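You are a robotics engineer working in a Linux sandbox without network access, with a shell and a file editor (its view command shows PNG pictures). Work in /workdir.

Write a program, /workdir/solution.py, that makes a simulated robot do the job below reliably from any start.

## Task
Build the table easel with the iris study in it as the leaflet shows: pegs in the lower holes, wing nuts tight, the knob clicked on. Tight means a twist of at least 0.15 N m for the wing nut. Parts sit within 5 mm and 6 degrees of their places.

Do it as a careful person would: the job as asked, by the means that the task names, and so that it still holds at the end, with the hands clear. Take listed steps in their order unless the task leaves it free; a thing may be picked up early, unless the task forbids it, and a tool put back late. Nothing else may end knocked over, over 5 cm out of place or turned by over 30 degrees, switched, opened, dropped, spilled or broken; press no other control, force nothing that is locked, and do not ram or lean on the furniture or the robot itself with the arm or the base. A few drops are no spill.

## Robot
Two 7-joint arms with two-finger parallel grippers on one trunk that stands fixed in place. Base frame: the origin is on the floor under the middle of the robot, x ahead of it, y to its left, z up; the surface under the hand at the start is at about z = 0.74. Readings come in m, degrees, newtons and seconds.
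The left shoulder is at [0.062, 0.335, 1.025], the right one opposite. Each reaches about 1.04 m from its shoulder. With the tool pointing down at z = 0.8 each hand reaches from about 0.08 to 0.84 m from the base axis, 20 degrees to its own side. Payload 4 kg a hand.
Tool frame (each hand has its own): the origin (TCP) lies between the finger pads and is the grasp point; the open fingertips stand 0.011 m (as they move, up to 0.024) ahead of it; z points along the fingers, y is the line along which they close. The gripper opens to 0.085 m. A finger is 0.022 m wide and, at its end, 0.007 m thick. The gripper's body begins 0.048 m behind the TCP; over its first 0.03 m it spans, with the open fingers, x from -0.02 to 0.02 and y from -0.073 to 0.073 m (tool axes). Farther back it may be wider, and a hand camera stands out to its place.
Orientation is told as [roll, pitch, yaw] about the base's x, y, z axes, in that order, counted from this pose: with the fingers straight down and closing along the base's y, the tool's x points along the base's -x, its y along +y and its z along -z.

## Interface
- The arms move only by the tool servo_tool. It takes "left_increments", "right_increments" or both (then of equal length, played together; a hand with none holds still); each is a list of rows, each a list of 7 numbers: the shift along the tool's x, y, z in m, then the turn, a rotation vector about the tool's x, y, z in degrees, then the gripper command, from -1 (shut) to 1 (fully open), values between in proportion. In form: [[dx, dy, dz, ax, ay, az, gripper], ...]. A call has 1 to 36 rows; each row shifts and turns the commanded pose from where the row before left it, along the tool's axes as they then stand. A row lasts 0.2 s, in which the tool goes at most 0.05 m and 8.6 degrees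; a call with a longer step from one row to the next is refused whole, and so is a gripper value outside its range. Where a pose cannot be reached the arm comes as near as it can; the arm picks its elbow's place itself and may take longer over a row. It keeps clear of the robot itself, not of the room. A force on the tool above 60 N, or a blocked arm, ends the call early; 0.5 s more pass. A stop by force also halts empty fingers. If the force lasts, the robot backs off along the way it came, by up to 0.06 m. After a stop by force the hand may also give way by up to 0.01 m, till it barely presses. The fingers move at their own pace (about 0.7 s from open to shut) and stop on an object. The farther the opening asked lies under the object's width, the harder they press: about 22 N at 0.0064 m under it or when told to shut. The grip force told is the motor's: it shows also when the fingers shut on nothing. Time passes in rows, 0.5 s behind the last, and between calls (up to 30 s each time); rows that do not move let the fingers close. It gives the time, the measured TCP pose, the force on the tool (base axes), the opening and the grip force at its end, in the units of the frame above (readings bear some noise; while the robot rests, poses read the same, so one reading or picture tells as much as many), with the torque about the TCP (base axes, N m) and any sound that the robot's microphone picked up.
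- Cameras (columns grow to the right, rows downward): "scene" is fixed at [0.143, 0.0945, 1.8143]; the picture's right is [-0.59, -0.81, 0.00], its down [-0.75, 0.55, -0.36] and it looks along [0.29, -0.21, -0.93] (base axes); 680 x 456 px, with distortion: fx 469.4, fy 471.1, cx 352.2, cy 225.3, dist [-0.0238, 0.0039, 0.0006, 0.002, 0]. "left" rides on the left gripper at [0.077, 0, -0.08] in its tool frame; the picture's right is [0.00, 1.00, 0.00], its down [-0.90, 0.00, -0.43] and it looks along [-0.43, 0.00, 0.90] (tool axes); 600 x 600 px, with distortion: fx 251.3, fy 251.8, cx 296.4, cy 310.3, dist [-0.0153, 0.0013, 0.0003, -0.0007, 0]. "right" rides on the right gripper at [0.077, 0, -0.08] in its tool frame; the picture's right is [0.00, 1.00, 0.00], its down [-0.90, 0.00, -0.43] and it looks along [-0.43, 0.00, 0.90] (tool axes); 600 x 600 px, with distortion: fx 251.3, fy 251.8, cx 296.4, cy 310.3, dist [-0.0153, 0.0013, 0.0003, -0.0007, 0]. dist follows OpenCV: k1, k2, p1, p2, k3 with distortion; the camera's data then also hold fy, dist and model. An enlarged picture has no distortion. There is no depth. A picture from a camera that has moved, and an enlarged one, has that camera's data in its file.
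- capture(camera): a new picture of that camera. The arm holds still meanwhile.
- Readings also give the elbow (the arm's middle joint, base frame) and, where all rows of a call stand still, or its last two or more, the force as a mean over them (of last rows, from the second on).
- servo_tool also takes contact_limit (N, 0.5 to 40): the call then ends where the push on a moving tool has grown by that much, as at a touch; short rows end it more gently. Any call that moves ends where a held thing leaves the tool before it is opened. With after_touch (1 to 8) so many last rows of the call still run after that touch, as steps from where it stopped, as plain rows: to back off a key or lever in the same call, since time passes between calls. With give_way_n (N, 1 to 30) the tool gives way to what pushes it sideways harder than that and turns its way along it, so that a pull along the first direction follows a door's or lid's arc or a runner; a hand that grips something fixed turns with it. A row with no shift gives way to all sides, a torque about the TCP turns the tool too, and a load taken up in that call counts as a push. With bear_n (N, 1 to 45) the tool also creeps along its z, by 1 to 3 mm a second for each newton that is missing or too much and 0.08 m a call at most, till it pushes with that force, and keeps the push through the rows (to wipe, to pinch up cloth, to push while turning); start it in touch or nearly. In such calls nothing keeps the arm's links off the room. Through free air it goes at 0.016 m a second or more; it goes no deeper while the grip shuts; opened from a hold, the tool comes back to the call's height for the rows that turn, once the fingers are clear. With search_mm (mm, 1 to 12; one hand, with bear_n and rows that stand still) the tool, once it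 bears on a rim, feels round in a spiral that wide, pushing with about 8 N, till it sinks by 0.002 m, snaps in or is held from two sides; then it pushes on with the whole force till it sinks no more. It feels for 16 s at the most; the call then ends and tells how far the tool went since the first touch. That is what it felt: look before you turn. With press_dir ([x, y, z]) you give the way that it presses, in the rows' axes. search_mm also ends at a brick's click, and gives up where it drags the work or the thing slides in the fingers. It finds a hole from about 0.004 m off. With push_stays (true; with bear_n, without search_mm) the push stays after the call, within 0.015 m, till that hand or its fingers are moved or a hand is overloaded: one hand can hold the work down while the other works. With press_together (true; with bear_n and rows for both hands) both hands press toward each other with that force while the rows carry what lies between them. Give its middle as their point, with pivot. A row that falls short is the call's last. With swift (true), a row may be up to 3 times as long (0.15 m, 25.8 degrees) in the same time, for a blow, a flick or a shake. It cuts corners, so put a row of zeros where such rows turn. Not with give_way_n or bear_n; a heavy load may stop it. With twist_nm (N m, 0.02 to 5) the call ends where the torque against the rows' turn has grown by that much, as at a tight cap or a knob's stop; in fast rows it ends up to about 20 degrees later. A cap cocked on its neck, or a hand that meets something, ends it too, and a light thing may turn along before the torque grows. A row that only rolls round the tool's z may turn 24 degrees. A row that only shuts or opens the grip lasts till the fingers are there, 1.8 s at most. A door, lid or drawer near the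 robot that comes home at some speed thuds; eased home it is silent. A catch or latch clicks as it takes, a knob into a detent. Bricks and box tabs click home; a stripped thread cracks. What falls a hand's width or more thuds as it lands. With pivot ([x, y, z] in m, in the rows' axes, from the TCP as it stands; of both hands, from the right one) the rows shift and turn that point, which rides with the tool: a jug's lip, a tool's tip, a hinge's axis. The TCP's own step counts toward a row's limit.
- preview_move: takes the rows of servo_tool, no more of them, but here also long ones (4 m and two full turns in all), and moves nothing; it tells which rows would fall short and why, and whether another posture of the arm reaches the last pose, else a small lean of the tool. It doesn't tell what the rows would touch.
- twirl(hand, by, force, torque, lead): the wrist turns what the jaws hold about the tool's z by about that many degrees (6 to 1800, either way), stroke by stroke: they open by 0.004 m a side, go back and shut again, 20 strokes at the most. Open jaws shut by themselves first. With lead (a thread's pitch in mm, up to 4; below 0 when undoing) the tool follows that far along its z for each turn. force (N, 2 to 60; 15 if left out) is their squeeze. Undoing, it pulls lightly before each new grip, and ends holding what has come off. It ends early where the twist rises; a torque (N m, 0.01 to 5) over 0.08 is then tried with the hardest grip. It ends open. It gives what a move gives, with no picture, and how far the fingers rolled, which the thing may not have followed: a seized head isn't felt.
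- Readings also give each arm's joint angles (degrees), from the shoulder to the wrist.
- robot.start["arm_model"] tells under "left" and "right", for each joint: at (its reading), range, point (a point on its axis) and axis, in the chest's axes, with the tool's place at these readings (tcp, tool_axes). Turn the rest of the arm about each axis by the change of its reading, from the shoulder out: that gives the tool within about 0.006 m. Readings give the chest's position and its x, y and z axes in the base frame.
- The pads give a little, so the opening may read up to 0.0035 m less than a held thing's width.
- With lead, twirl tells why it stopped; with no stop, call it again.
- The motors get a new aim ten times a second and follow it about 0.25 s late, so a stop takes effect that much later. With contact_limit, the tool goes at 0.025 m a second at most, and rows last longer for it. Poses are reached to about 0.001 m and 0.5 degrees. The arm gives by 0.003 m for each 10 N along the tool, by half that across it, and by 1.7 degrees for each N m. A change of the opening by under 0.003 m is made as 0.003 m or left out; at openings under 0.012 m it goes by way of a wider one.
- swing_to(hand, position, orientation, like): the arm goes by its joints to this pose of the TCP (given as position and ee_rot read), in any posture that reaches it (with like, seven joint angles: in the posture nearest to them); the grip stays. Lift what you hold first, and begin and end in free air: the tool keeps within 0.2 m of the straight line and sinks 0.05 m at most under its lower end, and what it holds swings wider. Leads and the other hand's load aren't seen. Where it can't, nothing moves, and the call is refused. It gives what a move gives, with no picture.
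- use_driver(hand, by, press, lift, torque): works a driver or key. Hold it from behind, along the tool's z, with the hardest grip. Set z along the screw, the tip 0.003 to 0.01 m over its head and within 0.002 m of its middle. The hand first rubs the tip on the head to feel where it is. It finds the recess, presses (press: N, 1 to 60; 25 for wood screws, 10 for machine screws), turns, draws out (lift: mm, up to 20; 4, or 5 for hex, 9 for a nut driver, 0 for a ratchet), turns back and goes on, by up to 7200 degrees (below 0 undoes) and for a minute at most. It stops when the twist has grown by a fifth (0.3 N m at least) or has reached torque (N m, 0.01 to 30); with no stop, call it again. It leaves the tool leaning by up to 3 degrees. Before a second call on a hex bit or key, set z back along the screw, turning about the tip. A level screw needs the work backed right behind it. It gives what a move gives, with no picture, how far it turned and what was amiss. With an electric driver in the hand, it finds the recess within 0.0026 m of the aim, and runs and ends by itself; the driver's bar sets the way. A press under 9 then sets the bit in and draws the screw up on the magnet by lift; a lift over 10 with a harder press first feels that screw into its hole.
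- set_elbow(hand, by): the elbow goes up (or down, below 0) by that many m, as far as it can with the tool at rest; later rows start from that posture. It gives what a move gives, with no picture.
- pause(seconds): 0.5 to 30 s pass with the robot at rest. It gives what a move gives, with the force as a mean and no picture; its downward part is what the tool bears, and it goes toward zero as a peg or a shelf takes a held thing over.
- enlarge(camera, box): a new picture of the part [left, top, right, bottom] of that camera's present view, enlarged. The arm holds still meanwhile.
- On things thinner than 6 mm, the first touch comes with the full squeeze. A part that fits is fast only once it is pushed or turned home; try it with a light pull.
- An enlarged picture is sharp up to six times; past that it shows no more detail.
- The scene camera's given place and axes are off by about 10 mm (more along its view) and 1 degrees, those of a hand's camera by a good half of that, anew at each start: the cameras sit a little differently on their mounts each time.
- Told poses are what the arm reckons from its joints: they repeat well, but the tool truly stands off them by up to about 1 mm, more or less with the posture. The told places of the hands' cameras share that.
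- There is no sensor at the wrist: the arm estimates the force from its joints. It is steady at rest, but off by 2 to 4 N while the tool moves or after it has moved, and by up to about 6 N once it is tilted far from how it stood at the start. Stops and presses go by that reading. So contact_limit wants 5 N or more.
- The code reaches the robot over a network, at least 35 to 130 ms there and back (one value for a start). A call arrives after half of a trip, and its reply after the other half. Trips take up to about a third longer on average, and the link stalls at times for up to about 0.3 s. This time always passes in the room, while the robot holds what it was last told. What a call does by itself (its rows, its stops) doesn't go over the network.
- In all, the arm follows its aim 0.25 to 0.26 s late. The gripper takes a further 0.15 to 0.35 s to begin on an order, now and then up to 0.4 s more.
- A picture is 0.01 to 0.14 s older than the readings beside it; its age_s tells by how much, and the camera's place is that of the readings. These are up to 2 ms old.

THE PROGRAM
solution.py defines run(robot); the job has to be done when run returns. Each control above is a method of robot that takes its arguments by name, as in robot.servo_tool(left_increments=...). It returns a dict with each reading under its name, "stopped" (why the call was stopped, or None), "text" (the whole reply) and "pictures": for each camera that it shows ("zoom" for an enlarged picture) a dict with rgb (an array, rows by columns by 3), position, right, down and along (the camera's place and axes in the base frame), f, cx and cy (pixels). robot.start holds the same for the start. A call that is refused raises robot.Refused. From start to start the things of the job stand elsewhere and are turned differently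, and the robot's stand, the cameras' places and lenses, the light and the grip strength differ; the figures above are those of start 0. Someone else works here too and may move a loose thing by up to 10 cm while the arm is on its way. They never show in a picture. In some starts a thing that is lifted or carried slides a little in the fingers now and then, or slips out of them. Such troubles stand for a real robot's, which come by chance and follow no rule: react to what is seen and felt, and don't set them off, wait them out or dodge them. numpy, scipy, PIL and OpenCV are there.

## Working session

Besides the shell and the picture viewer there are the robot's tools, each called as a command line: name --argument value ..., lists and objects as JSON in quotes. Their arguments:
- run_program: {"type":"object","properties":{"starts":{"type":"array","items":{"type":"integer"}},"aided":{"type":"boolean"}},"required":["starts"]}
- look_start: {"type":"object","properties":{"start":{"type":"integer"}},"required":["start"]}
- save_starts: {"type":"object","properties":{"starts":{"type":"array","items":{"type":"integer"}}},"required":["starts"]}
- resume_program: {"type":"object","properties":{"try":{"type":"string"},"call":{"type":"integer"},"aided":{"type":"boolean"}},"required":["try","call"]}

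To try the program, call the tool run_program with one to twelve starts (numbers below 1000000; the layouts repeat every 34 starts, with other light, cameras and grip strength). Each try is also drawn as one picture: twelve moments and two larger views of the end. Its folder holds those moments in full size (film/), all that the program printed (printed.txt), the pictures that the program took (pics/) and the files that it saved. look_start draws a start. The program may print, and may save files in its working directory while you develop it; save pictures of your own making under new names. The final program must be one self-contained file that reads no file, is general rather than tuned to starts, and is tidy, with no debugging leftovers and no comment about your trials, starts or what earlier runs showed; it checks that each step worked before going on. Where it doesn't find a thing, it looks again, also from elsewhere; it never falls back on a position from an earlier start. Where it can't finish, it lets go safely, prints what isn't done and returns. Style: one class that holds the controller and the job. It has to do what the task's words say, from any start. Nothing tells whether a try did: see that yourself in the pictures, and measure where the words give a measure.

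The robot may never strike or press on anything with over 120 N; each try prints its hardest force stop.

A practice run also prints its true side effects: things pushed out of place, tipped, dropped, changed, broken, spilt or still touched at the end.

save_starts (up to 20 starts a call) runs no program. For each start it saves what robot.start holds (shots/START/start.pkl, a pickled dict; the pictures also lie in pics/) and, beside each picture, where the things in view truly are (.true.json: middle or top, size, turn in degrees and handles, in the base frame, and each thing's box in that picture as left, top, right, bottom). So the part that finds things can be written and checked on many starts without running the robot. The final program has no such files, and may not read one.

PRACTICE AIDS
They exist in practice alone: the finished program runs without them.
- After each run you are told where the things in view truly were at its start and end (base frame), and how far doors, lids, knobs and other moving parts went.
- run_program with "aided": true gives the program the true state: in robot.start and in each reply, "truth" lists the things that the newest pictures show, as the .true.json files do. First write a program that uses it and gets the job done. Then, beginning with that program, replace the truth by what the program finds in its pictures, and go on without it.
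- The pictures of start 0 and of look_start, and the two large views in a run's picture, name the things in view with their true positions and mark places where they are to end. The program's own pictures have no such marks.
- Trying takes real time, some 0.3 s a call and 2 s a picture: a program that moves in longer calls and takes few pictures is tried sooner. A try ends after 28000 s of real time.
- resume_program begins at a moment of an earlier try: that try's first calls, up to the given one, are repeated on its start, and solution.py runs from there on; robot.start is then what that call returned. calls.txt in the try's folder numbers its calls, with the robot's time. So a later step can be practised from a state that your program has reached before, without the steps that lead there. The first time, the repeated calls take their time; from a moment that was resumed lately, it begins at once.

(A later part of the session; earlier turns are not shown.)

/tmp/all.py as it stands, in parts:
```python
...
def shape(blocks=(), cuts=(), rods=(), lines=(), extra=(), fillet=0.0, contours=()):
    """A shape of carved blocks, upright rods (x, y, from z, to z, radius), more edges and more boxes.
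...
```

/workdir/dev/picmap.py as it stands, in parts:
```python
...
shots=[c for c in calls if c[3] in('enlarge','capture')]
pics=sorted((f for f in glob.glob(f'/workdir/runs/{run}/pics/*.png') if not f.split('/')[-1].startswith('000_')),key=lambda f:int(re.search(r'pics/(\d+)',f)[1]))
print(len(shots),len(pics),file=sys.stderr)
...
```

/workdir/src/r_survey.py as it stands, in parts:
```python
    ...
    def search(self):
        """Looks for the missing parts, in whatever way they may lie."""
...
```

View /tmp/m1.png

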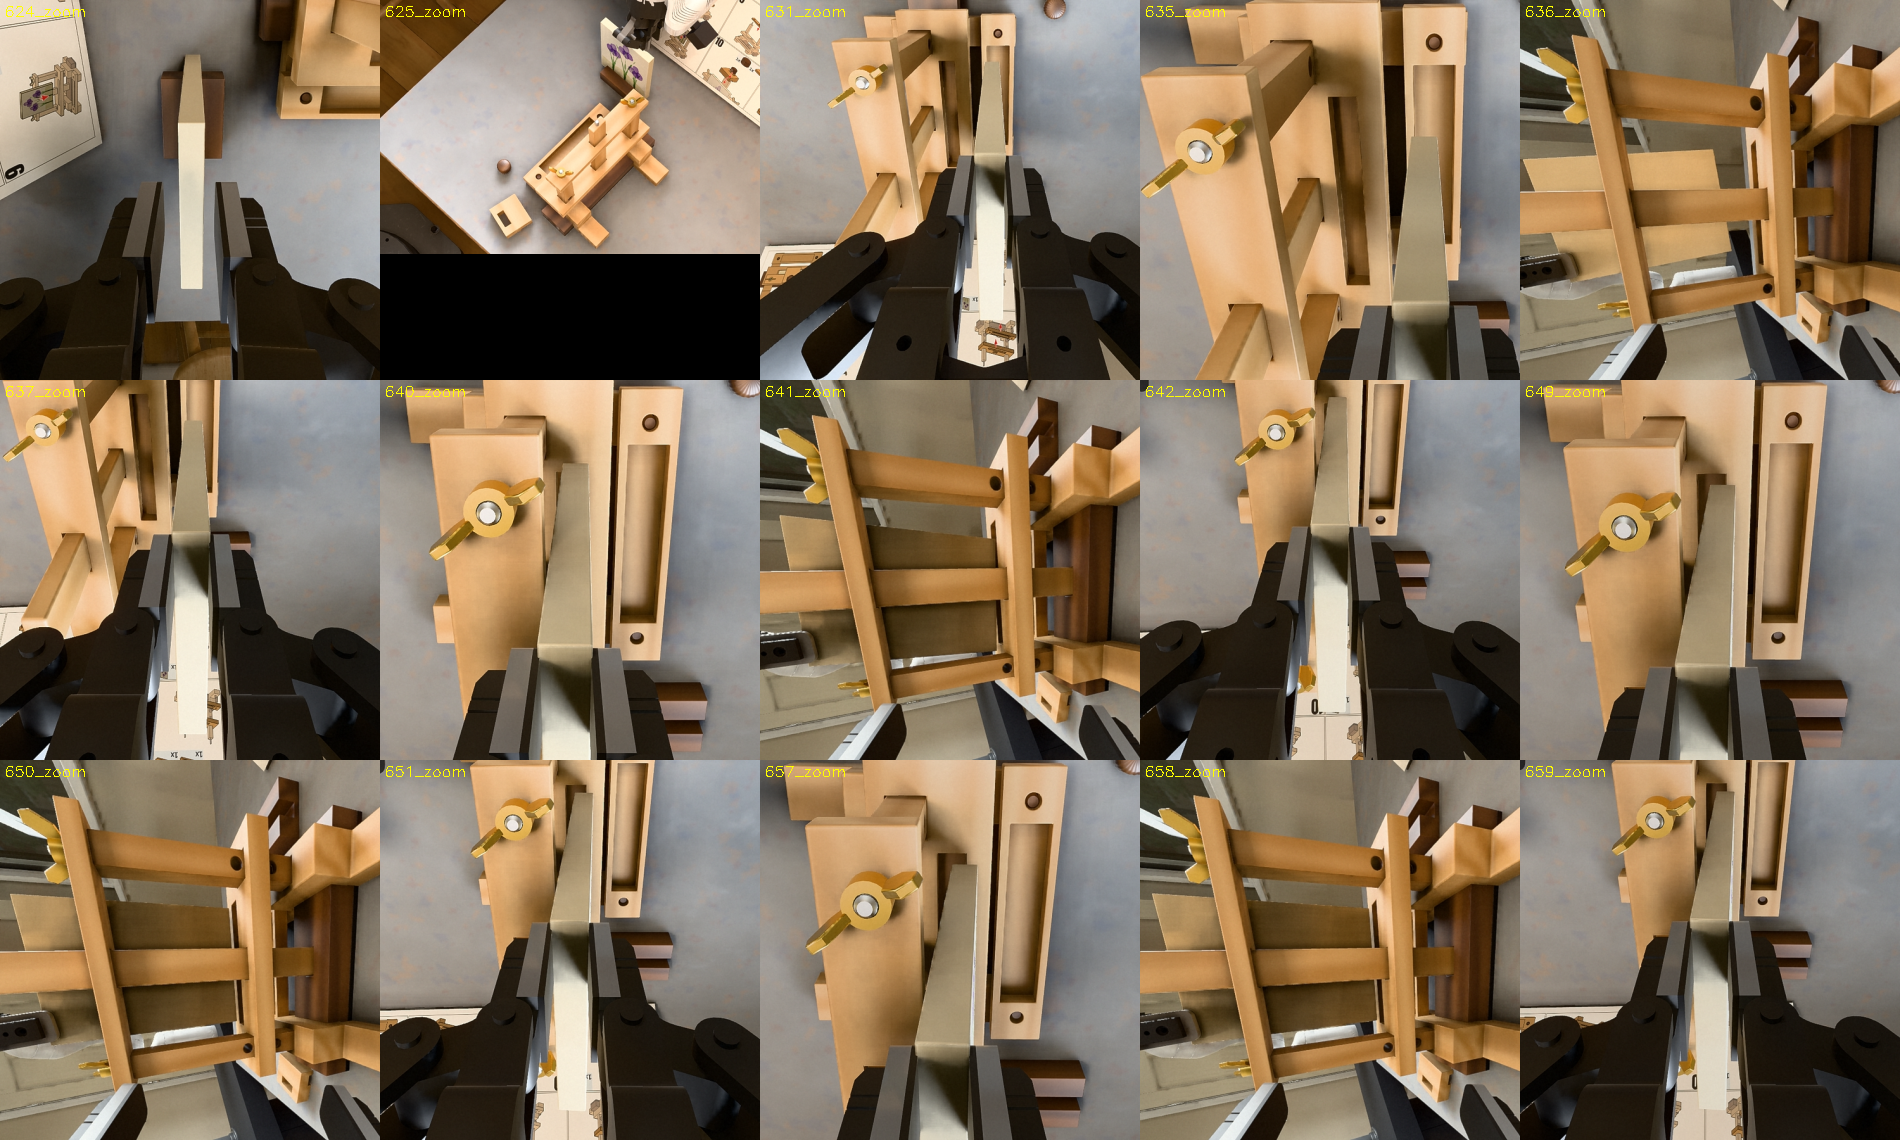

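View /tmp/m2.png

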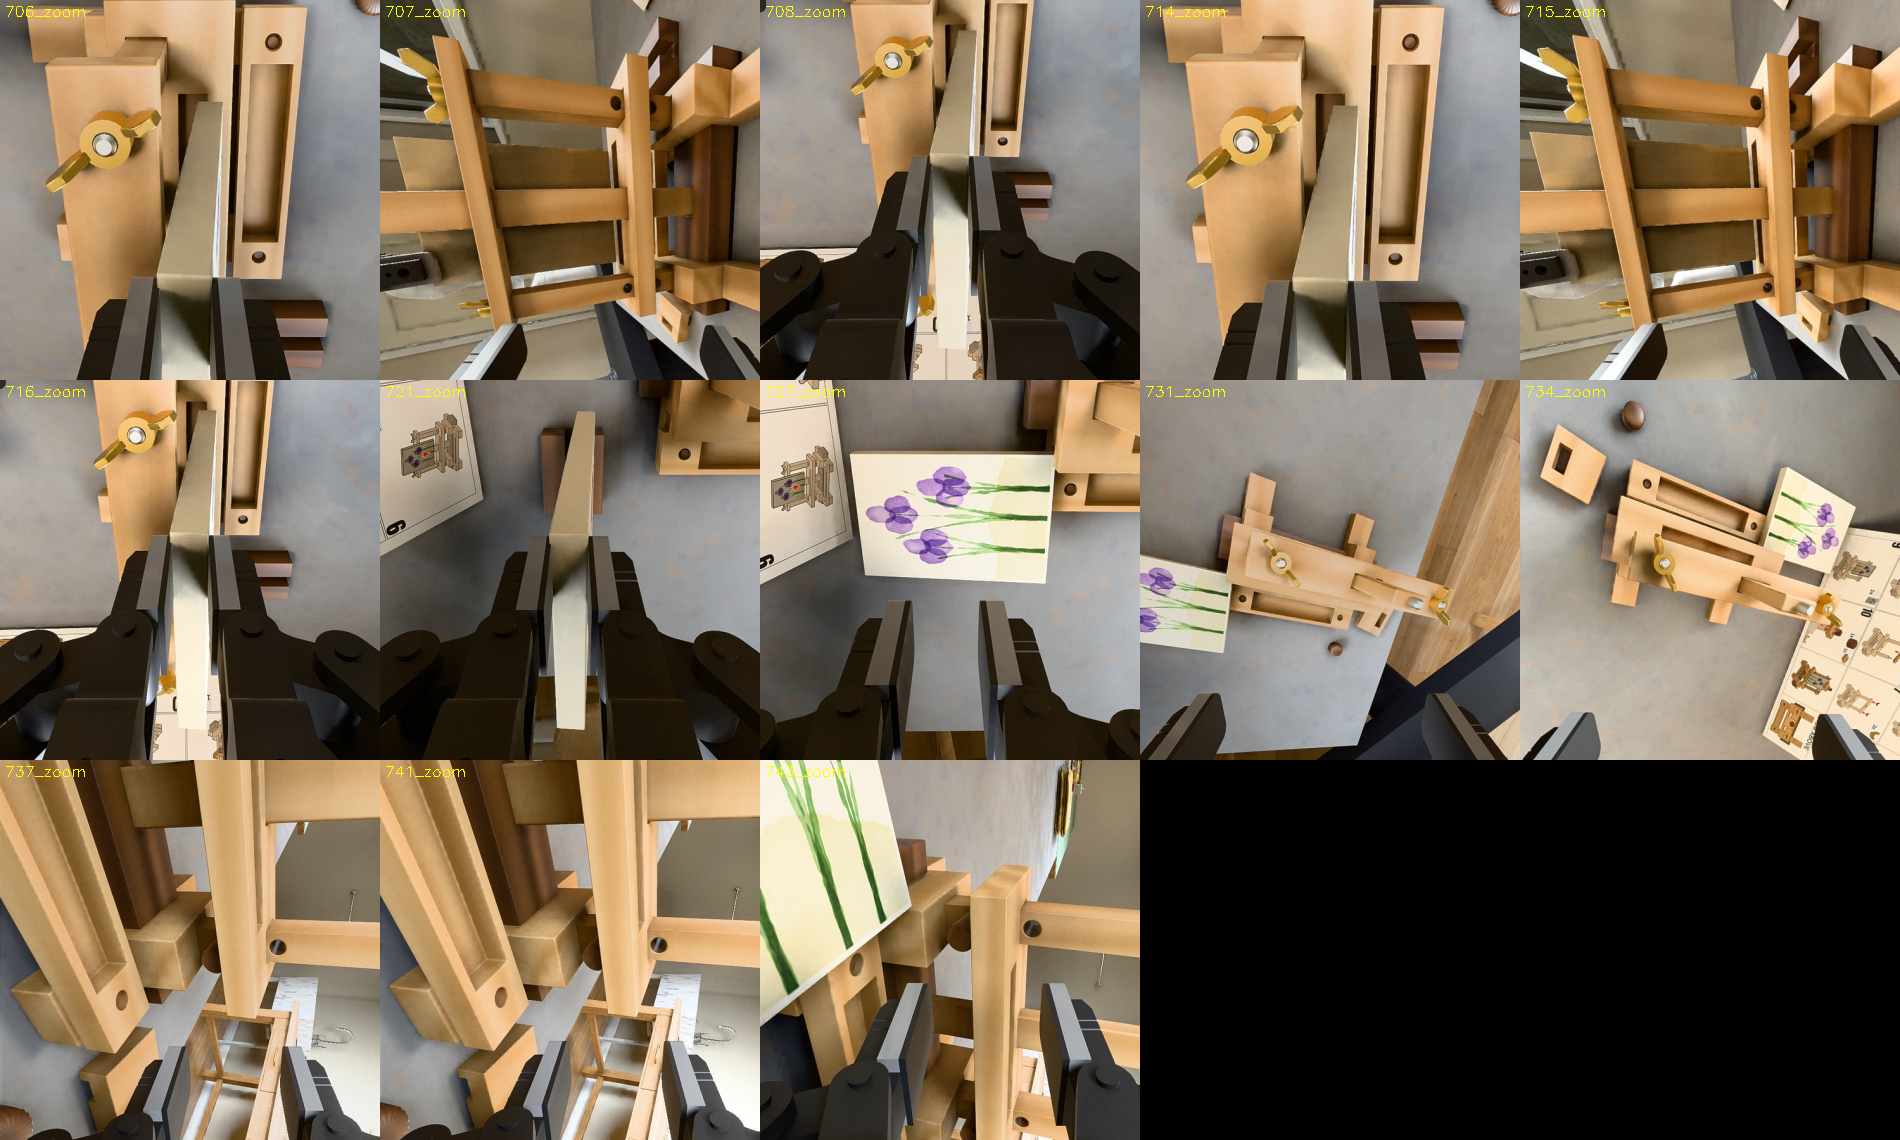

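```bash
cd /workdir; python3 - <<'E'
import cv2,numpy as np,glob,re,json
tiles=[]
for n in (112,113,114,115,116,118,119,120,121,122,123):
    pics=sorted(glob.glob(f'runs/058_start{n}/pics/*.png'),key=lambda f:int(re.search(r'pics/(\d+)',f)[1]))
    print(n,[p.split('/')[-1] for p in pics[-6:]])
    for p in pics[-5:]:
        im=cv2.imread(p); im=cv2.resize(im,(300,300),interpolation=cv2.INTER_AREA); cv2.putText(im,f'{n} '+p.split('/')[-1][:4],(4,16),0,.5,(0,255,255),1); tiles.append(im)
    f=sorted(glob.glob(f'runs/058_start{n}/film/*.png'))[-1]
    im=cv2.imread(f); h,w=im.shape[:2]; im=im[:,(w-h)//2:(w+h)//2]; tiles.append(cv2.resize(im,(300,300),interpolation=cv2.INTER_AREA))
rows=[np.hstack(tiles[i:i+6]) for i in range(0,len(tiles),6)]
cv2.imwrite('/tmp/e1.png',np.vstack(rows[:6])); cv2.imwrite('/tmp/e2.png',np.vstack(rows[6:]))
E
grep -c "study slipped" runs/05[0-8]_start*/printed.txt | grep -v ":0"; grep -n "study" src/d_parts.py src/o_plan.py src/p_look.py src/r_survey.py src/e_find.py | cut -c1-190
```

```text
112 ['792_zoom.png', '806_zoom.png', '808_zoom.png', '812_zoom.png', '816_zoom.png', '821_zoom.png']
113 ['1007_zoom.png', '1011_zoom.png', '1014_zoom.png', '1018_zoom.png', '1026_zoom.png', '1030_zoom.png']
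114 ['852_zoom.png', '866_zoom.png', '869_zoom.png', '873_zoom.png', '880_zoom.png', '884_zoom.png']
115 ['839_zoom.png', '841_zoom.png', '846_zoom.png', '850_zoom.png', '857_zoom.png', '861_zoom.png']
116 ['845_zoom.png', '847_zoom.png', '850_zoom.png', '854_zoom.png', '860_zoom.png', '864_zoom.png']
118 ['986_zoom.png', '1000_zoom.png', '1002_zoom.png', '1006_zoom.png', '1008_zoom.png', '1013_zoom.png']
119 ['821_zoom.png', '824_zoom.png', '826_zoom.png', '838_zoom.png', '843_zoom.png', '847_zoom.png']
120 ['708_zoom.png', '723_zoom.png', '725_zoom.png', '729_zoom.png', '731_zoom.png', '735_zoom.png']
121 ['776_zoom.png', '791_zoom.png', '794_zoom.png', '799_zoom.png', '801_zoom.png', '805_zoom.png']
122 ['773_zoom.png', '785_zoom.png', '791_zoom.png', '795_zoom.png', '797_zoom.png', '801_zoom.png']
123 ['916_zoom.png', '929_zoom.png', '934_zoom.png', '938_zoom.png', '940_zoom.png', '944_zoom.png']
runs/058_start112/printed.txt:1
src/d_parts.py:68:    'study': kind(shape([block(100, 12, (0, 147))], fillet=0.3),
src/d_parts.py:194:       step('study', (0, -21.2, 82), [(8, (x, -21.2, 93)) for x in (-50, 50)], [(0, 0, 17), (0, -40, 35)]),
src/d_parts.py:205:        'mast': (0.5, 0.5, 0.1, 0.3, 0.3, 2), 'study': (3, 0.6, 0.5, 1, 0.3, 0.6), 'clamp': (1.5, 1.5, 1, 2, 1, 1.5),
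src/o_plan.py:11:        study = self.parts[STUDY]
src/o_plan.py:12:        return np.concatenate(boxes + ([hull_at(study.sort, study.pose)] if number < STUDY and study.pose is not None else []))
src/o_plan.py:190:        if step.name == 'study' or direct and direct.cost < 6 + 3 * part.layings:
src/o_plan.py:315:        others = [each for each in self.loose() if each is not part and each.name != 'study' and each.layings < 4]
src/o_plan.py:406:                or first_of(self.shoving(part) for part in twins + hemmed if part.shoves < 9 and part.name != 'study'))
src/r_survey.py:62:        return cues + [(violet(view), blossom_outline(pose))] if sort is KINDS['study'] else cues
src/r_survey.py:68:            rest = moved(rest, RACK_FLOOR * UP) if name == 'study' and rest[2, 2] > 0.9 else rest
src/r_survey.py:114:            if part.name in ('study', 'knob'):
src/r_survey.py:143:                    if part.name == 'study' and part.pose[2, 2] > 0.9:
src/r_survey.py:255:                        else part.name != 'study' and self.rated(part.name, part.pose, views, without=part).share < 0.8):
src/r_survey.py:274:        return [each for each in self.loose() if each is not part and each.name != 'study'
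src/e_find.py:88:    """The probes round the three irises on a study in this pose."""
src/e_find.py:178:    """Above 0 if the view shows the irises on the front of the study or none on its back; below 0 the other way round."""
```

View /tmp/e1.png

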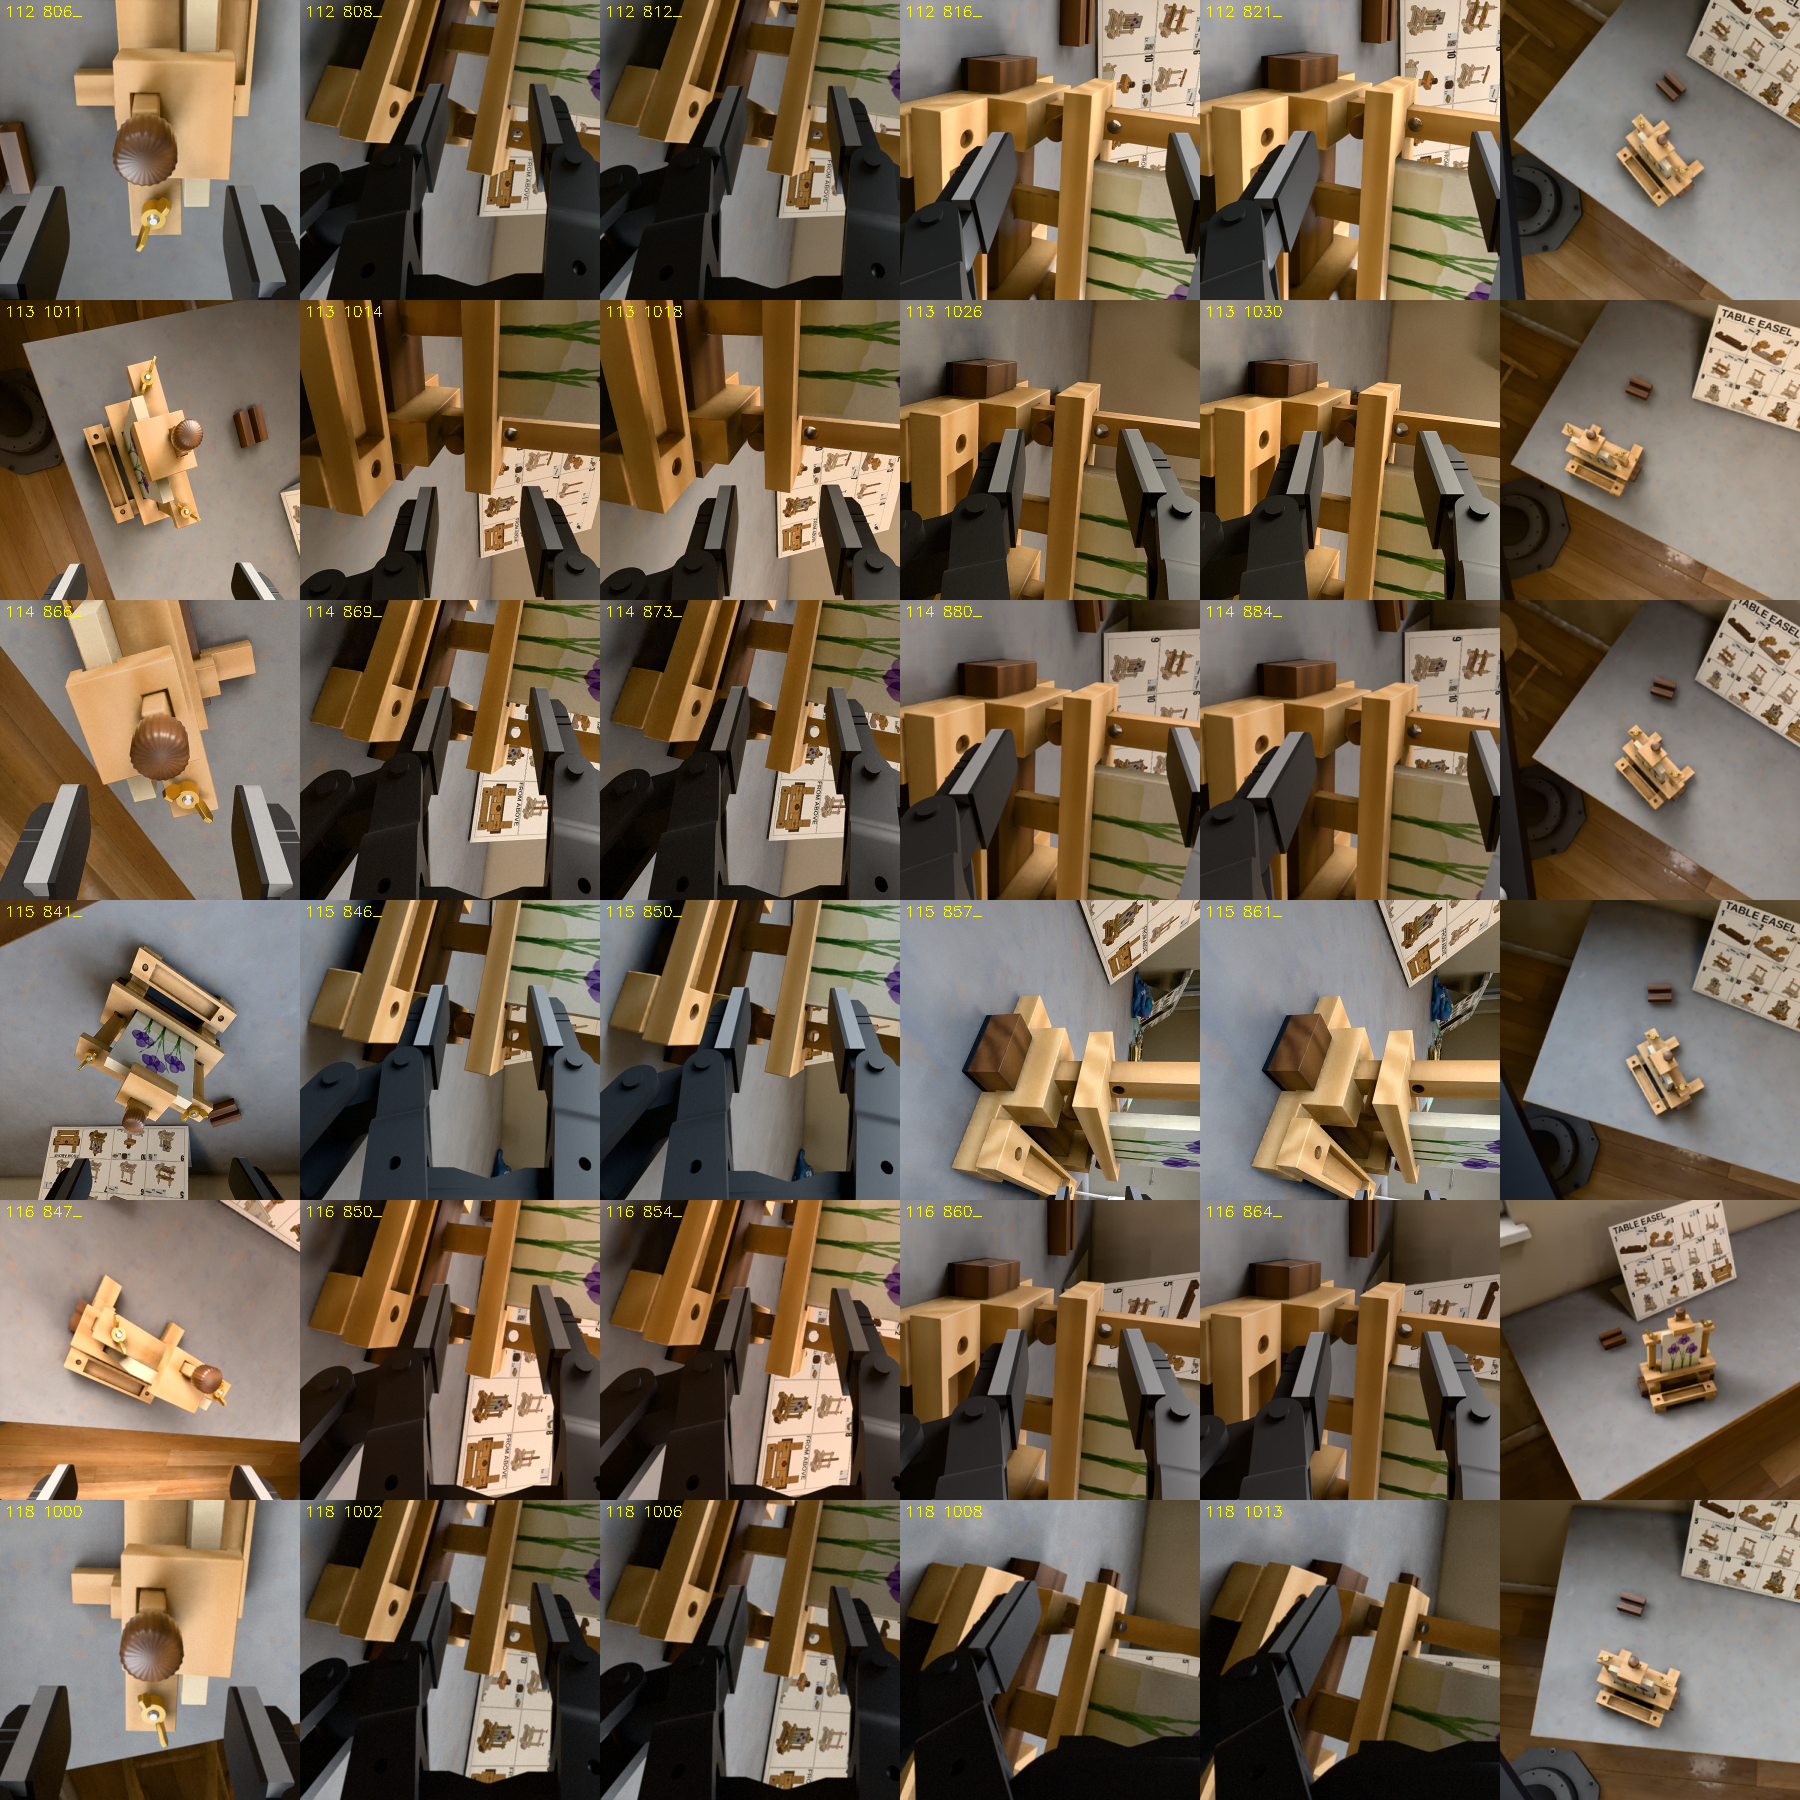

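View /tmp/e2.png

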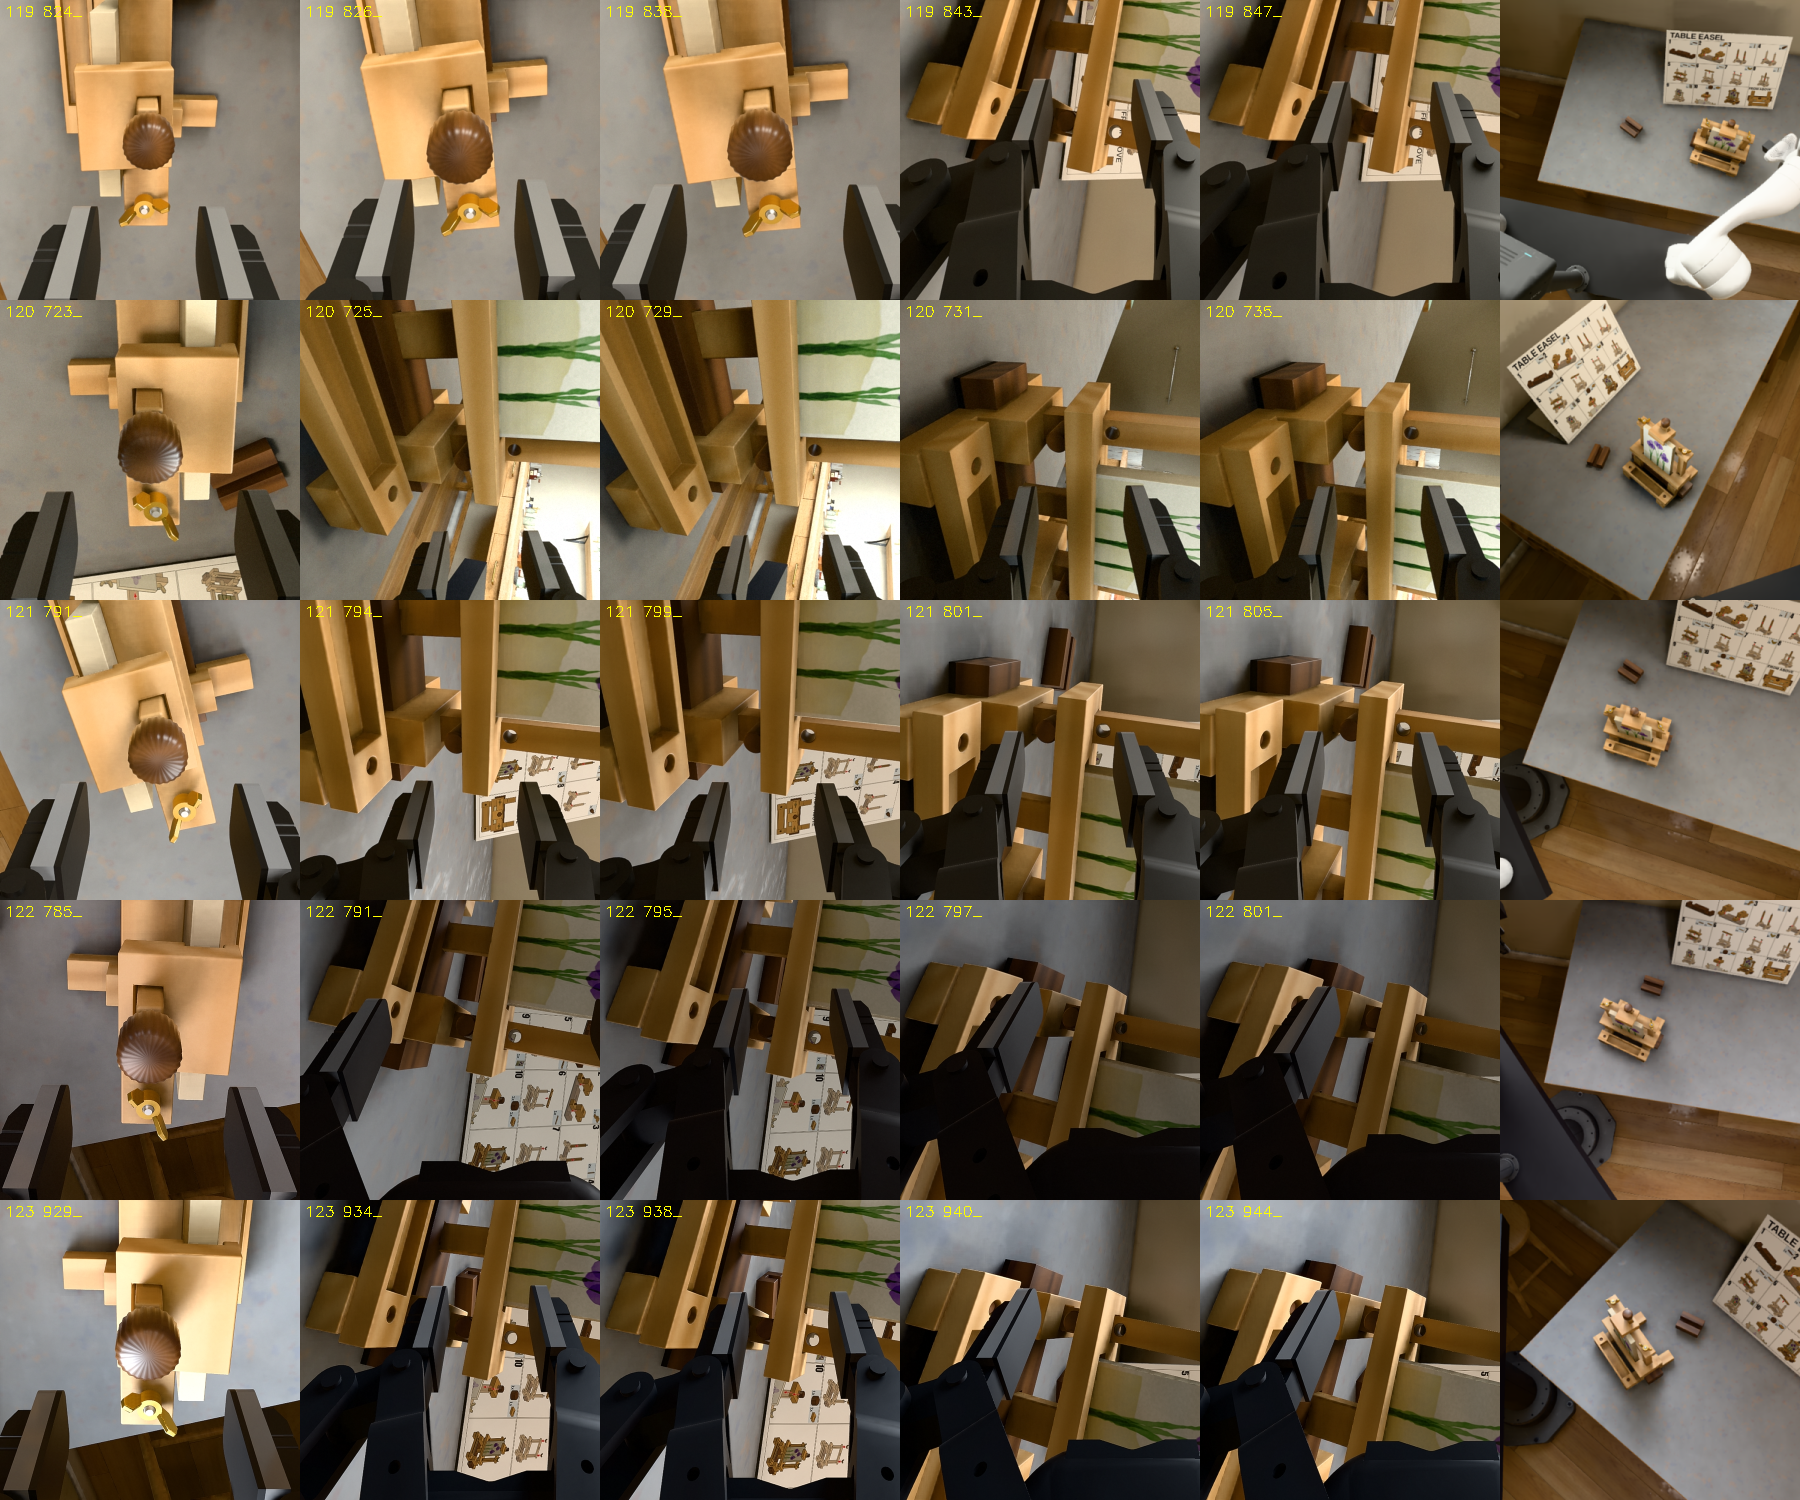

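```bash
cd /workdir; cat dev/proptest.py; cat dev/load.py; grep -n "def adjust" -A75 src/p_look.py src/q_calib.py | cut -d- -f3- | cut -c1-150; grep -n "def picture" -A32 src/*.py | cut -d- -f3- | cut -c1-150
```

```text
import os
exec(open('/workdir/dev/load.py').read())
from PIL import Image
def view_of(b,f):
    d=json.load(open(f[:-4]+'.json')); d['rgb']=np.array(Image.open(f).convert('RGB'))
    v=make_view(d,'x')
    if np.linalg.norm(v.told[:3,3]-b.scene.told[:3,3])<.01: v.hand=None; v.pose=v.told@b.scene_mount; return v
    return v
def hand_view(b,f,hand):
    v=view_of(b,f); v.hand=hand; v.pose=v.told@hand.mount; v.tool=v.told@inverse(hand.camera); v.blockers=[(hand_boxes(.085)[:9],v.tool,0.)]; return v
def views_of(b,run,c0,c1):
    import re
    calls=[l.split() for l in open(f'/workdir/runs/{run}/calls.txt') if l[0].isdigit()]
    shots=[c for c in calls if c[3] in('enlarge','capture')]
    pics=sorted((f for f in glob.glob(f'/workdir/runs/{run}/pics/*.png') if not f.split('/')[-1].startswith('000_')),key=lambda f:int(re.search(r'pics/(\d+)',f)[1]))
    out=[]
    for c,p in zip(shots,pics):
        if c0<=int(c[0])<=c1:
            t=' '.join(c)
            out.append((int(c[0]),p,t))
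    return out
def auto_view(b,f):
    v=view_of(b,f)
    if hasattr(v,'hand'): return v
    best=None
    for h in b.hands:
        v=hand_view(b,f,h); tot=0
        for p in b.loose():
            if not p.sort.small:
                s=edge_samples(v,p.sort.form,p.pose)
                if len(s.uv)>5: off,st=edge_matches(v,s,2); tot+=((np.abs(off)<1.5)&(st>0)).any(1).sum()
        if best is None or tot>best[0]: best=tot,v
    return best[1]
CASES=[('047_start24','drop131',97,104,'trough',(.47,.09,.76)),('047_start30','drop66',31,42,'ledge',(.89,-.19,.76)),('047_start31','drop182',148,157,'foot',(.57,.23,.76)),('047_start32','drop222',189,198,'foot',(.46,-.05,.76)),('048_start64','state29',30,42,'foot',(.63,.19,.76)),('047_start32','drop339',305,315,'upright',(.49,0,.76)),('047_start32','drop606',573,584,'upright',(.48,-.3,.76)),('048_start71','state1057',992,997,'study',(.5,-.1,.9))]
if __name__=='__main__':
  for k in map(int,sys.argv[1].split(',')):
    run,st,c0,c1,name,near=CASES[k]
    b=EaselBuilder(FakeRobot(int(run.split('start')[1])%34)); load_state(b,f'/workdir/runs/{run}/{st}.pkl')
    shots=views_of(b,run,c0,c1); print([(c,p[-14:]) for c,p,t in shots])
    views=[auto_view(b,p) for c,p,t in shots][:4]
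    if k==5:
        f=next(p for p in b.missing() if p.name=='foot'); f.pose=shift(.444,-.0103,.755)@turn('z',float(os.environ.get('Y',-63)))@turn('y',-90)@shift(*-f.sort.form.middle)
    part=min((p for p in b.parts[b.done:] if p.name==name),key=lambda p:.05 if p.pose is None else np.linalg.norm(b.centre(p)-near))
    part.pose=None; views=views[::-1]
    t=time.time(); b.find_propped(part,views); print('time',time.time()-t)
    if part.pose is None: print('NONE'); continue
    g=b.rated(name,part.pose,views,without=part); best=part.pose
    print('  ',b.centre(g),g.pose[2,:3],round(g.mark,2),round(g.share,2),round(g.score),is_propped(g.sort,g.pose))
    ims=[]
    for v in views:
        im=draw_fit(v,[(part.sort.form,best,[])]); u=project(v,apply(best,part.sort.form.middle)).astype(int); r=int(.13*v.f/np.linalg.norm(best[:3,3]-v.pose[:3,3]))
        ims.append(cv2.warpAffine(im,np.array([[170/r,0,170-u[0]*170/r],[0,170/r,170-u[1]*170/r]]),(340,340)))
    cv2.imwrite(f'/tmp/prop{k}.png',np.hstack(ims+[np.zeros_like(ims[0])]*(4-len(ims))))
import sys,pickle,time,glob,json
sys.path.insert(0,'/workdir/dev')
_src=''.join(open(f).read() for f in sorted(glob.glob('/workdir/src/[a-z]_*.py')))
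open('/tmp/all.py','w').write(_src)
exec(compile(_src,'/tmp/all.py','exec'))
exec(open('/workdir/dev/aid.py').read())
np.set_printoptions(precision=4,suppress=True,linewidth=160)
src/p_look.py:31:    def adjust(self, views, groups, reach, cover=None, without=None):
        """Fits groups of parts to the views; each group is (parts, pivot, spreads in mm and degrees).

        The result tells the new poses, and for each part how many samples were in sight and matched.
        reach is how far off, in metres, the parts may appear at first. Where the easel is among the
        parts, it also tells how the other views lie to the first.
        """
        parts = list({id(part): part for members, _, _ in groups for part in members}.values())
        astray = len(views) - 1 if self.done and any(part is self.parts[0] for part in parts) else 0
        spreads = np.array([spread for _, _, spread in groups] + [CAMERA_PLAY] * astray) * ([MM] * 3 + [np.pi / 180] * 3)
        free, starts = spreads > 0, [view.pose for view in views]
        pivots = [(pivot, inverse(pivot)) for _, pivot, _ in groups]
        poses, eyes = {}, list(starts)

        def arrange(numbers):
            sixes = np.zeros(spreads.shape)
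            sixes[free] = numbers
            poses.update({id(part): part.pose for part in parts})
            for (members, _, _), (pivot, back), six in list(zip(groups, pivots, sixes))[::-1]:
                motion = pivot @ nudge(six) @ back
                poses.update({id(part): motion @ poses[id(part)] for part in members})
            eyes[1:1 + astray] = [start @ nudge(six) for start, six in zip(starts[1:], sixes[len(groups):])]
            return [(part, view, eye, part.sort.form, poses[id(part)]) for view, eye in zip(views, eyes) for part in parts]

        def others(part, _):
            return [(each.sort.form.solids, poses.get(id(each), each.pose), -0.0004) for each in self.parts
                    if each is not part and each is not without and each.pose is not None
                    and np.linalg.norm(each.pose[:3, 3] - part.pose[:3, 3]) < 0.35]

        near = np.median([np.linalg.norm(self.centre(part) - starts[0][:3, 3]) for part in parts])
        widest = float(np.clip(reach * views[0].f / near, 3, 30))
        prior, count = np.diag(spreads[free] ** 2), free[:len(groups)].sum()
        prior[:count, :count] += 0 if cover is None else cover
        result = fit(arrange, prior, [r for r in (widest, widest / 2, widest / 4) if r > 3] + [3, 2], others)
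        sights = arrange(result.numbers)
        for view, start in zip(views, starts):
            view.pose = start
        result.poses, result.eyes = {key: rigid(pose) for key, pose in poses.items()}, list(zip(views, eyes))
        result.score, result.cover = result.count * (result.share - 0.4), result.cover[:count, :count]
        result.seen = {id(part): (0, 0.0) for part in parts}
        for (part, *_), (count, share) in zip(sights, result.support):
            before = result.seen[id(part)]
            result.seen[id(part)] = (before[0] + count, (before[0] * before[1] + count * share) / max(before[0] + count, 1))
        return result

    def accept(self, result):
        """Takes over the poses that a fit has found."""
        for part in self.parts:
            part.pose = result.poses.get(id(part), part.pose)
        for view, eye in result.eyes:
            view.pose = eye
        if self.done:
            self.site = self.parts[0].pose

    def refit(self, views, parts, pivot, spread, starts, reach):
        """Fits a rigid group of parts from where it is thought to be and from other starts, and keeps what fits best."""
        homes, best = [part.pose for part in parts], None
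        for start in [np.eye(4), *starts]:
            for part, home in zip(parts, homes):
                part.pose = pivot @ start @ inverse(pivot) @ home
            result = self.adjust(views, [(parts, pivot @ start, spread)], reach)
            if best is None or result.score > best.score + 3 + 0.1 * abs(best.score):
                best = result
        self.accept(best)
        return best

    def find_easel(self, view, point):
        """Fits the easel to a view; it may have been shoved a little, or turned about a point."""
        for far in (1, 2, 3):
            starts = [start for side in (-far, far)
                      for start in (shift(x=0.005 * side), shift(y=0.005 * side), turn('z', 3.3 * side))]
            result = self.refit([view], self.built(), frame(self.site[:3, :3], point), (3, 3, 1, 0, 0, 2), starts, 0.005)
            if result.count <= 40 or result.share > 0.65:
                return
        if result.share < 0.4:
            raise Trouble('the easel is not where it was')
src/p_look.py:4:    def picture(self, hand, points=None, margin=12):
        """A new view from a hand's camera (from the scene camera for no hand), enlarged round the points."""
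        lens = hand.lens if hand else self.scene
        mount = hand.mount if hand else self.scene_mount
        lens.pose = (self.tool(hand) @ hand.camera if hand else lens.told) @ mount
        size = lens.size
        if points is not None:
            uv = np.clip(project(lens, points), 0, size - 1)
            share = float(np.clip(((np.ptp(uv, axis=0) + 2 * margin) / size).max(), 1 / 5, 1))
        if points is None or share > 0.9:
            view = make_view(self.call('capture', camera=lens.camera)['pictures'][lens.camera], lens.camera)
        else:
            low = np.clip((uv.min(0) + uv.max(0) - share * size) / 2, 0, size * (1 - share))
            box = np.concatenate([low, low + share * size]).astype(int).tolist()
            view = make_view(self.call('enlarge', camera=lens.camera, box=box)['pictures']['zoom'], lens.camera)
        view.hand, view.pose = hand, view.told @ mount
        if hand:
            hand.pictures += 1
            hand.camera = between(hand.camera, inverse(self.tool(hand)) @ view.told, 1 / hand.pictures)
            view.tool = view.told @ inverse(hand.camera)
        view.blockers = [(CHEST[None], np.eye(4), 0.0)]
        for each in self.hands:
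            boxes = hand_boxes(float(self.reading(each, 'opening')))
            view.blockers += ([(boxes[:9], self.tool(each), 0.0)] if each is hand
                              else as_blockers(self.arm_boxes(each), -0.008))
        return view

    def adjust(self, views, groups, reach, cover=None, without=None):
        """Fits groups of parts to the views; each group is (parts, pivot, spreads in mm and degrees).

        The result tells the new poses, and for each part how many samples were in sight and matched.
        reach is how far off, in metres, the parts may appear at first. Where the easel is among the
        parts, it also tells how the other views lie to the first.
```

```bash
cd /workdir; sed -n 60,75p src/d_parts.py; sed -n 185,212p src/d_parts.py; cat runs/058_start117/pics/640_zoom.json; echo; grep -n "def grasps\|def grasp" -A42 src/d_parts.py | cut -c1-150 | head -90
```

```text
    'nut': kind(shape(rods=[(0, 0, 0, 9.15, 6.5)],
                      extra=pair(lambda s: [block(sorted((6.5 * s, 12.8 * s)), 2.5, (3, 12)),
                                            block(sorted((10.2 * s, 16.9 * s)), 2.5, (9, 17.8))]),
                      lines=ring((0, 0, 0), 2, 6.5, -1) + ring((0, 0, 9.15), 2, 6.5, 1)
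                      + pair(lambda s: plate([(s * x, z) for x, z in WING][::s], 2.5))),
                'brass', 'y z', [], 2),
    'mast': kind(shape([block(24, 10, (0, 248))], [], [(0, 0, 248, 257, 3)], ring((0, 0, 257), 2, 2.5, 1), fillet=0.7),
                 'light', 'x y', [('y', block(24, 10, (0, 248))), ('x', block(24, 10, (0, 248)))], 2),
    'study': kind(shape([block(100, 12, (0, 147))], fillet=0.3),
                  'paper', 'z -y y x -x', [('y', block(100, 12, (121, 147)))]),
    'clamp': kind(shape([block(52, (-35, 12), (0, 18))], [block(25.5, 11.5, 60), block(60, (-28.6, -13.5), (-1, 5))],
                        fillet=0.7),
                  'light', 'z -z y -y x -x', [('x', block(52, (-35, 12), (0, 18))), ('y', block(52, (-35, 12), (0, 18))),
                                              ('z', block(52, (-35, 12), (0, 18)))]),
    'knob': kind(shape(rods=[(0, 0, 0, 13, 11)], extra=[block(8, 8, (0, 16))],
                       lines=ring((0, 0, 0), 2, 11, -1), contours=ring((0, 0, 13), 2, 11, 1)),
    + [step('upright', (x, 0, 12), [(1 + i, (x, 0, 52))], [(0, 0, 46), (0, 0, 66)], [(0, 0, 0), (0, 0, -20)])
       for i, x in SIDES]
    + [step('peg', (x, -9, 70), [(3 + i, (x, -9, 70))], [(0, -23, 0), (0, -45, 0)], [(0, 0, -25)], turn('x', 90), 2.5)
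       for i, x in SIDES]
    + [step('trough', (0, -66, 20), [(1 + i, (x, -66, 33)) for i, x in SIDES], [(0, 0, 19), (0, -15, 45)]),
       step('ledge', (0, 0, 77), [(3 + i, (x, 0, 190)) for i, x in SIDES], [(0, 0, 142), (0, 0, 162)]),
       step('rail', (0, 0, 190), [(3 + i, (x, 0, 213)) for i, x in SIDES], [(0, 0, 29), (0, 0, 49)])]
    + [step('nut', (x, 0, 207.8), [(3 + i, (x, 0, 213))], [(0, 0, 12), (0, 0, 35)], slack=2.6) for i, x in SIDES]
    + [step('mast', (0, 0, 8), [(9, (0, 0, 202))], [(0, 0, 200), (0, 0, 220)], [(0, 0, 0), (0, 0, -20)]),
       step('study', (0, -21.2, 82), [(8, (x, -21.2, 93)) for x in (-50, 50)], [(0, 0, 17), (0, -40, 35)]),
       step('clamp', (0, 0, 224), [(12, (0, 0, 256))], [(0, 0, 47), (0, 0, 67)], slack=2.6),
       step('knob', (0, 0, 256), [(12, (0, 0, 265))], [(0, 0, 15), (0, 0, 35)])])
LEDGE, RAIL, STUDY = 8, 9, 13
PEGS = slice(5, 7)
PEG_CHECKS = (11, 12, 16)

# How far a part may be off its seat: along x, y and z in mm, and about them in degrees.
PLAY = {'sole': (1.5, 1.5, 0.8, 0.15, 0.15, 0.6), 'foot': (0.35, 0.35, 0.05, 0, 0, 0.5),
        'upright': (0.5, 0.5, 0.1, 0.4, 0.4, 1.5), 'peg': (1, 1, 1, 0, 0, 0), 'trough': (0.7, 0.7, 0.2, 0, 0, 0.4),
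        'ledge': (1, 1, 0.5, 0.7, 0.4, 0.5), 'rail': (1.5, 1.5, 0.2, 0.3, 0.2, 0.6), 'nut': (1, 1, 0.5, 0, 0, 5),
        'mast': (0.5, 0.5, 0.1, 0.3, 0.3, 2), 'study': (3, 0.6, 0.5, 1, 0.3, 0.6), 'clamp': (1.5, 1.5, 1, 2, 1, 1.5),
        'knob': (1.5, 1.5, 1, 0, 0, 0)}
{"position": [0.4858, -0.0096, 1.0811], "right": [-0.6865, 0.7271, 0.0013], "down": [0.6524, 0.6151, 0.4428], "along": [0.3211, 0.3048, -0.8967], "f": 817.0, "cx": 302.4, "cy": 340.3, "age_s": 0.055}
149:def grasps_of(sort):
150-    """All the ways to pinch a kind of part: tool poses in its frame, widths, the hand's boxes and costs."""
151-    if sort.grasps is not None:
152-        return sort.grasps
153-    special = {'nut': nut_pinches(), 'ledge': wall_pinches(74.5, -21.2, 16, 13.6, 41),
154-               'sole': wall_pinches(33.5, 0, 28, 11, 42)}
155-    pinches = [*block_pinches(sort), *(pinch for name in special if KINDS[name] is sort for pinch in special[name])]
156-    found = [(pinch @ shift(0, 0, -fingertip(width)) @ turn('z', flip), width, cost)
157-             for pinch, width, cost in pinches for flip in (0, 180)]
158-    tools, widths, costs = map(np.array, zip(*found))
159-    boxes = np.array([hand_boxes(w, FINGER_ROOM) for w in np.unique(widths)])[np.unique(widths, return_inverse=True)[1]]
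160-    fine = (costs < 4) & (clearance(placed(boxes, tools), placed(sort.form.body, np.eye(4))[0], 0.001) > -0.0003)
161-    fine = np.nonzero(fine)[0][np.argsort(costs[fine], kind='stable')]
162-    copies = sort.alike[:max(len(sort.alike) // 2, 1)]
163-    index = np.repeat(fine, len(copies))
164-    sort.grasps = Record(tool=(copies @ tools[fine, None]).reshape(-1, 4, 4), width=widths[index],
165-                         boxes=boxes[index], cost=costs[index])
166-    return sort.grasps
167-
168-
169-def step(name, seat, mates, leads, sights=(), stands=np.eye(4), slack=5.0):
170-    """A step of the leaflet, in the sole's frame and in mm.
171-
172-    mates are the earlier steps whose parts take this one, each with the point where it enters. leads
173-    are the offsets that the part passes, counted back from its seat; sights its points that have to be seen.
174-    Within the slack of its seat, nothing is left that the part could catch on.
175-    """
176-    return Record(name=name, seat=shift(*np.array(seat) * MM) @ stands, leads=np.array(leads) * MM, slack=slack * MM,
177-                  mates=[(number, np.array(point) * MM) for number, point in mates], sights=np.array(sights) * MM,
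178-                  mouth=np.mean([point for _, point in mates] or [seat], 0) * MM)
179-
180-
181-SIDES = ((0, -70), (1, 70))
182-LEAFLET = (
183-    [step('sole', (0, 0, 0), [], [(0, 0, 70)])]
184-    + [step('foot', (x, 0, 0), [(0, (x, 0, 28))], [(0, 0, 22), (0, 0, 50)]) for _, x in SIDES]
185-    + [step('upright', (x, 0, 12), [(1 + i, (x, 0, 52))], [(0, 0, 46), (0, 0, 66)], [(0, 0, 0), (0, 0, -20)])
186-       for i, x in SIDES]
187-    + [step('peg', (x, -9, 70), [(3 + i, (x, -9, 70))], [(0, -23, 0), (0, -45, 0)], [(0, 0, -25)], turn('x', 90), 2.5)
188-       for i, x in SIDES]
189-    + [step('trough', (0, -66, 20), [(1 + i, (x, -66, 33)) for i, x in SIDES], [(0, 0, 19), (0, -15, 45)]),
190-       step('ledge', (0, 0, 77), [(3 + i, (x, 0, 190)) for i, x in SIDES], [(0, 0, 142), (0, 0, 162)]),
191-       step('rail', (0, 0, 190), [(3 + i, (x, 0, 213)) for i, x in SIDES], [(0, 0, 29), (0, 0, 49)])]
```

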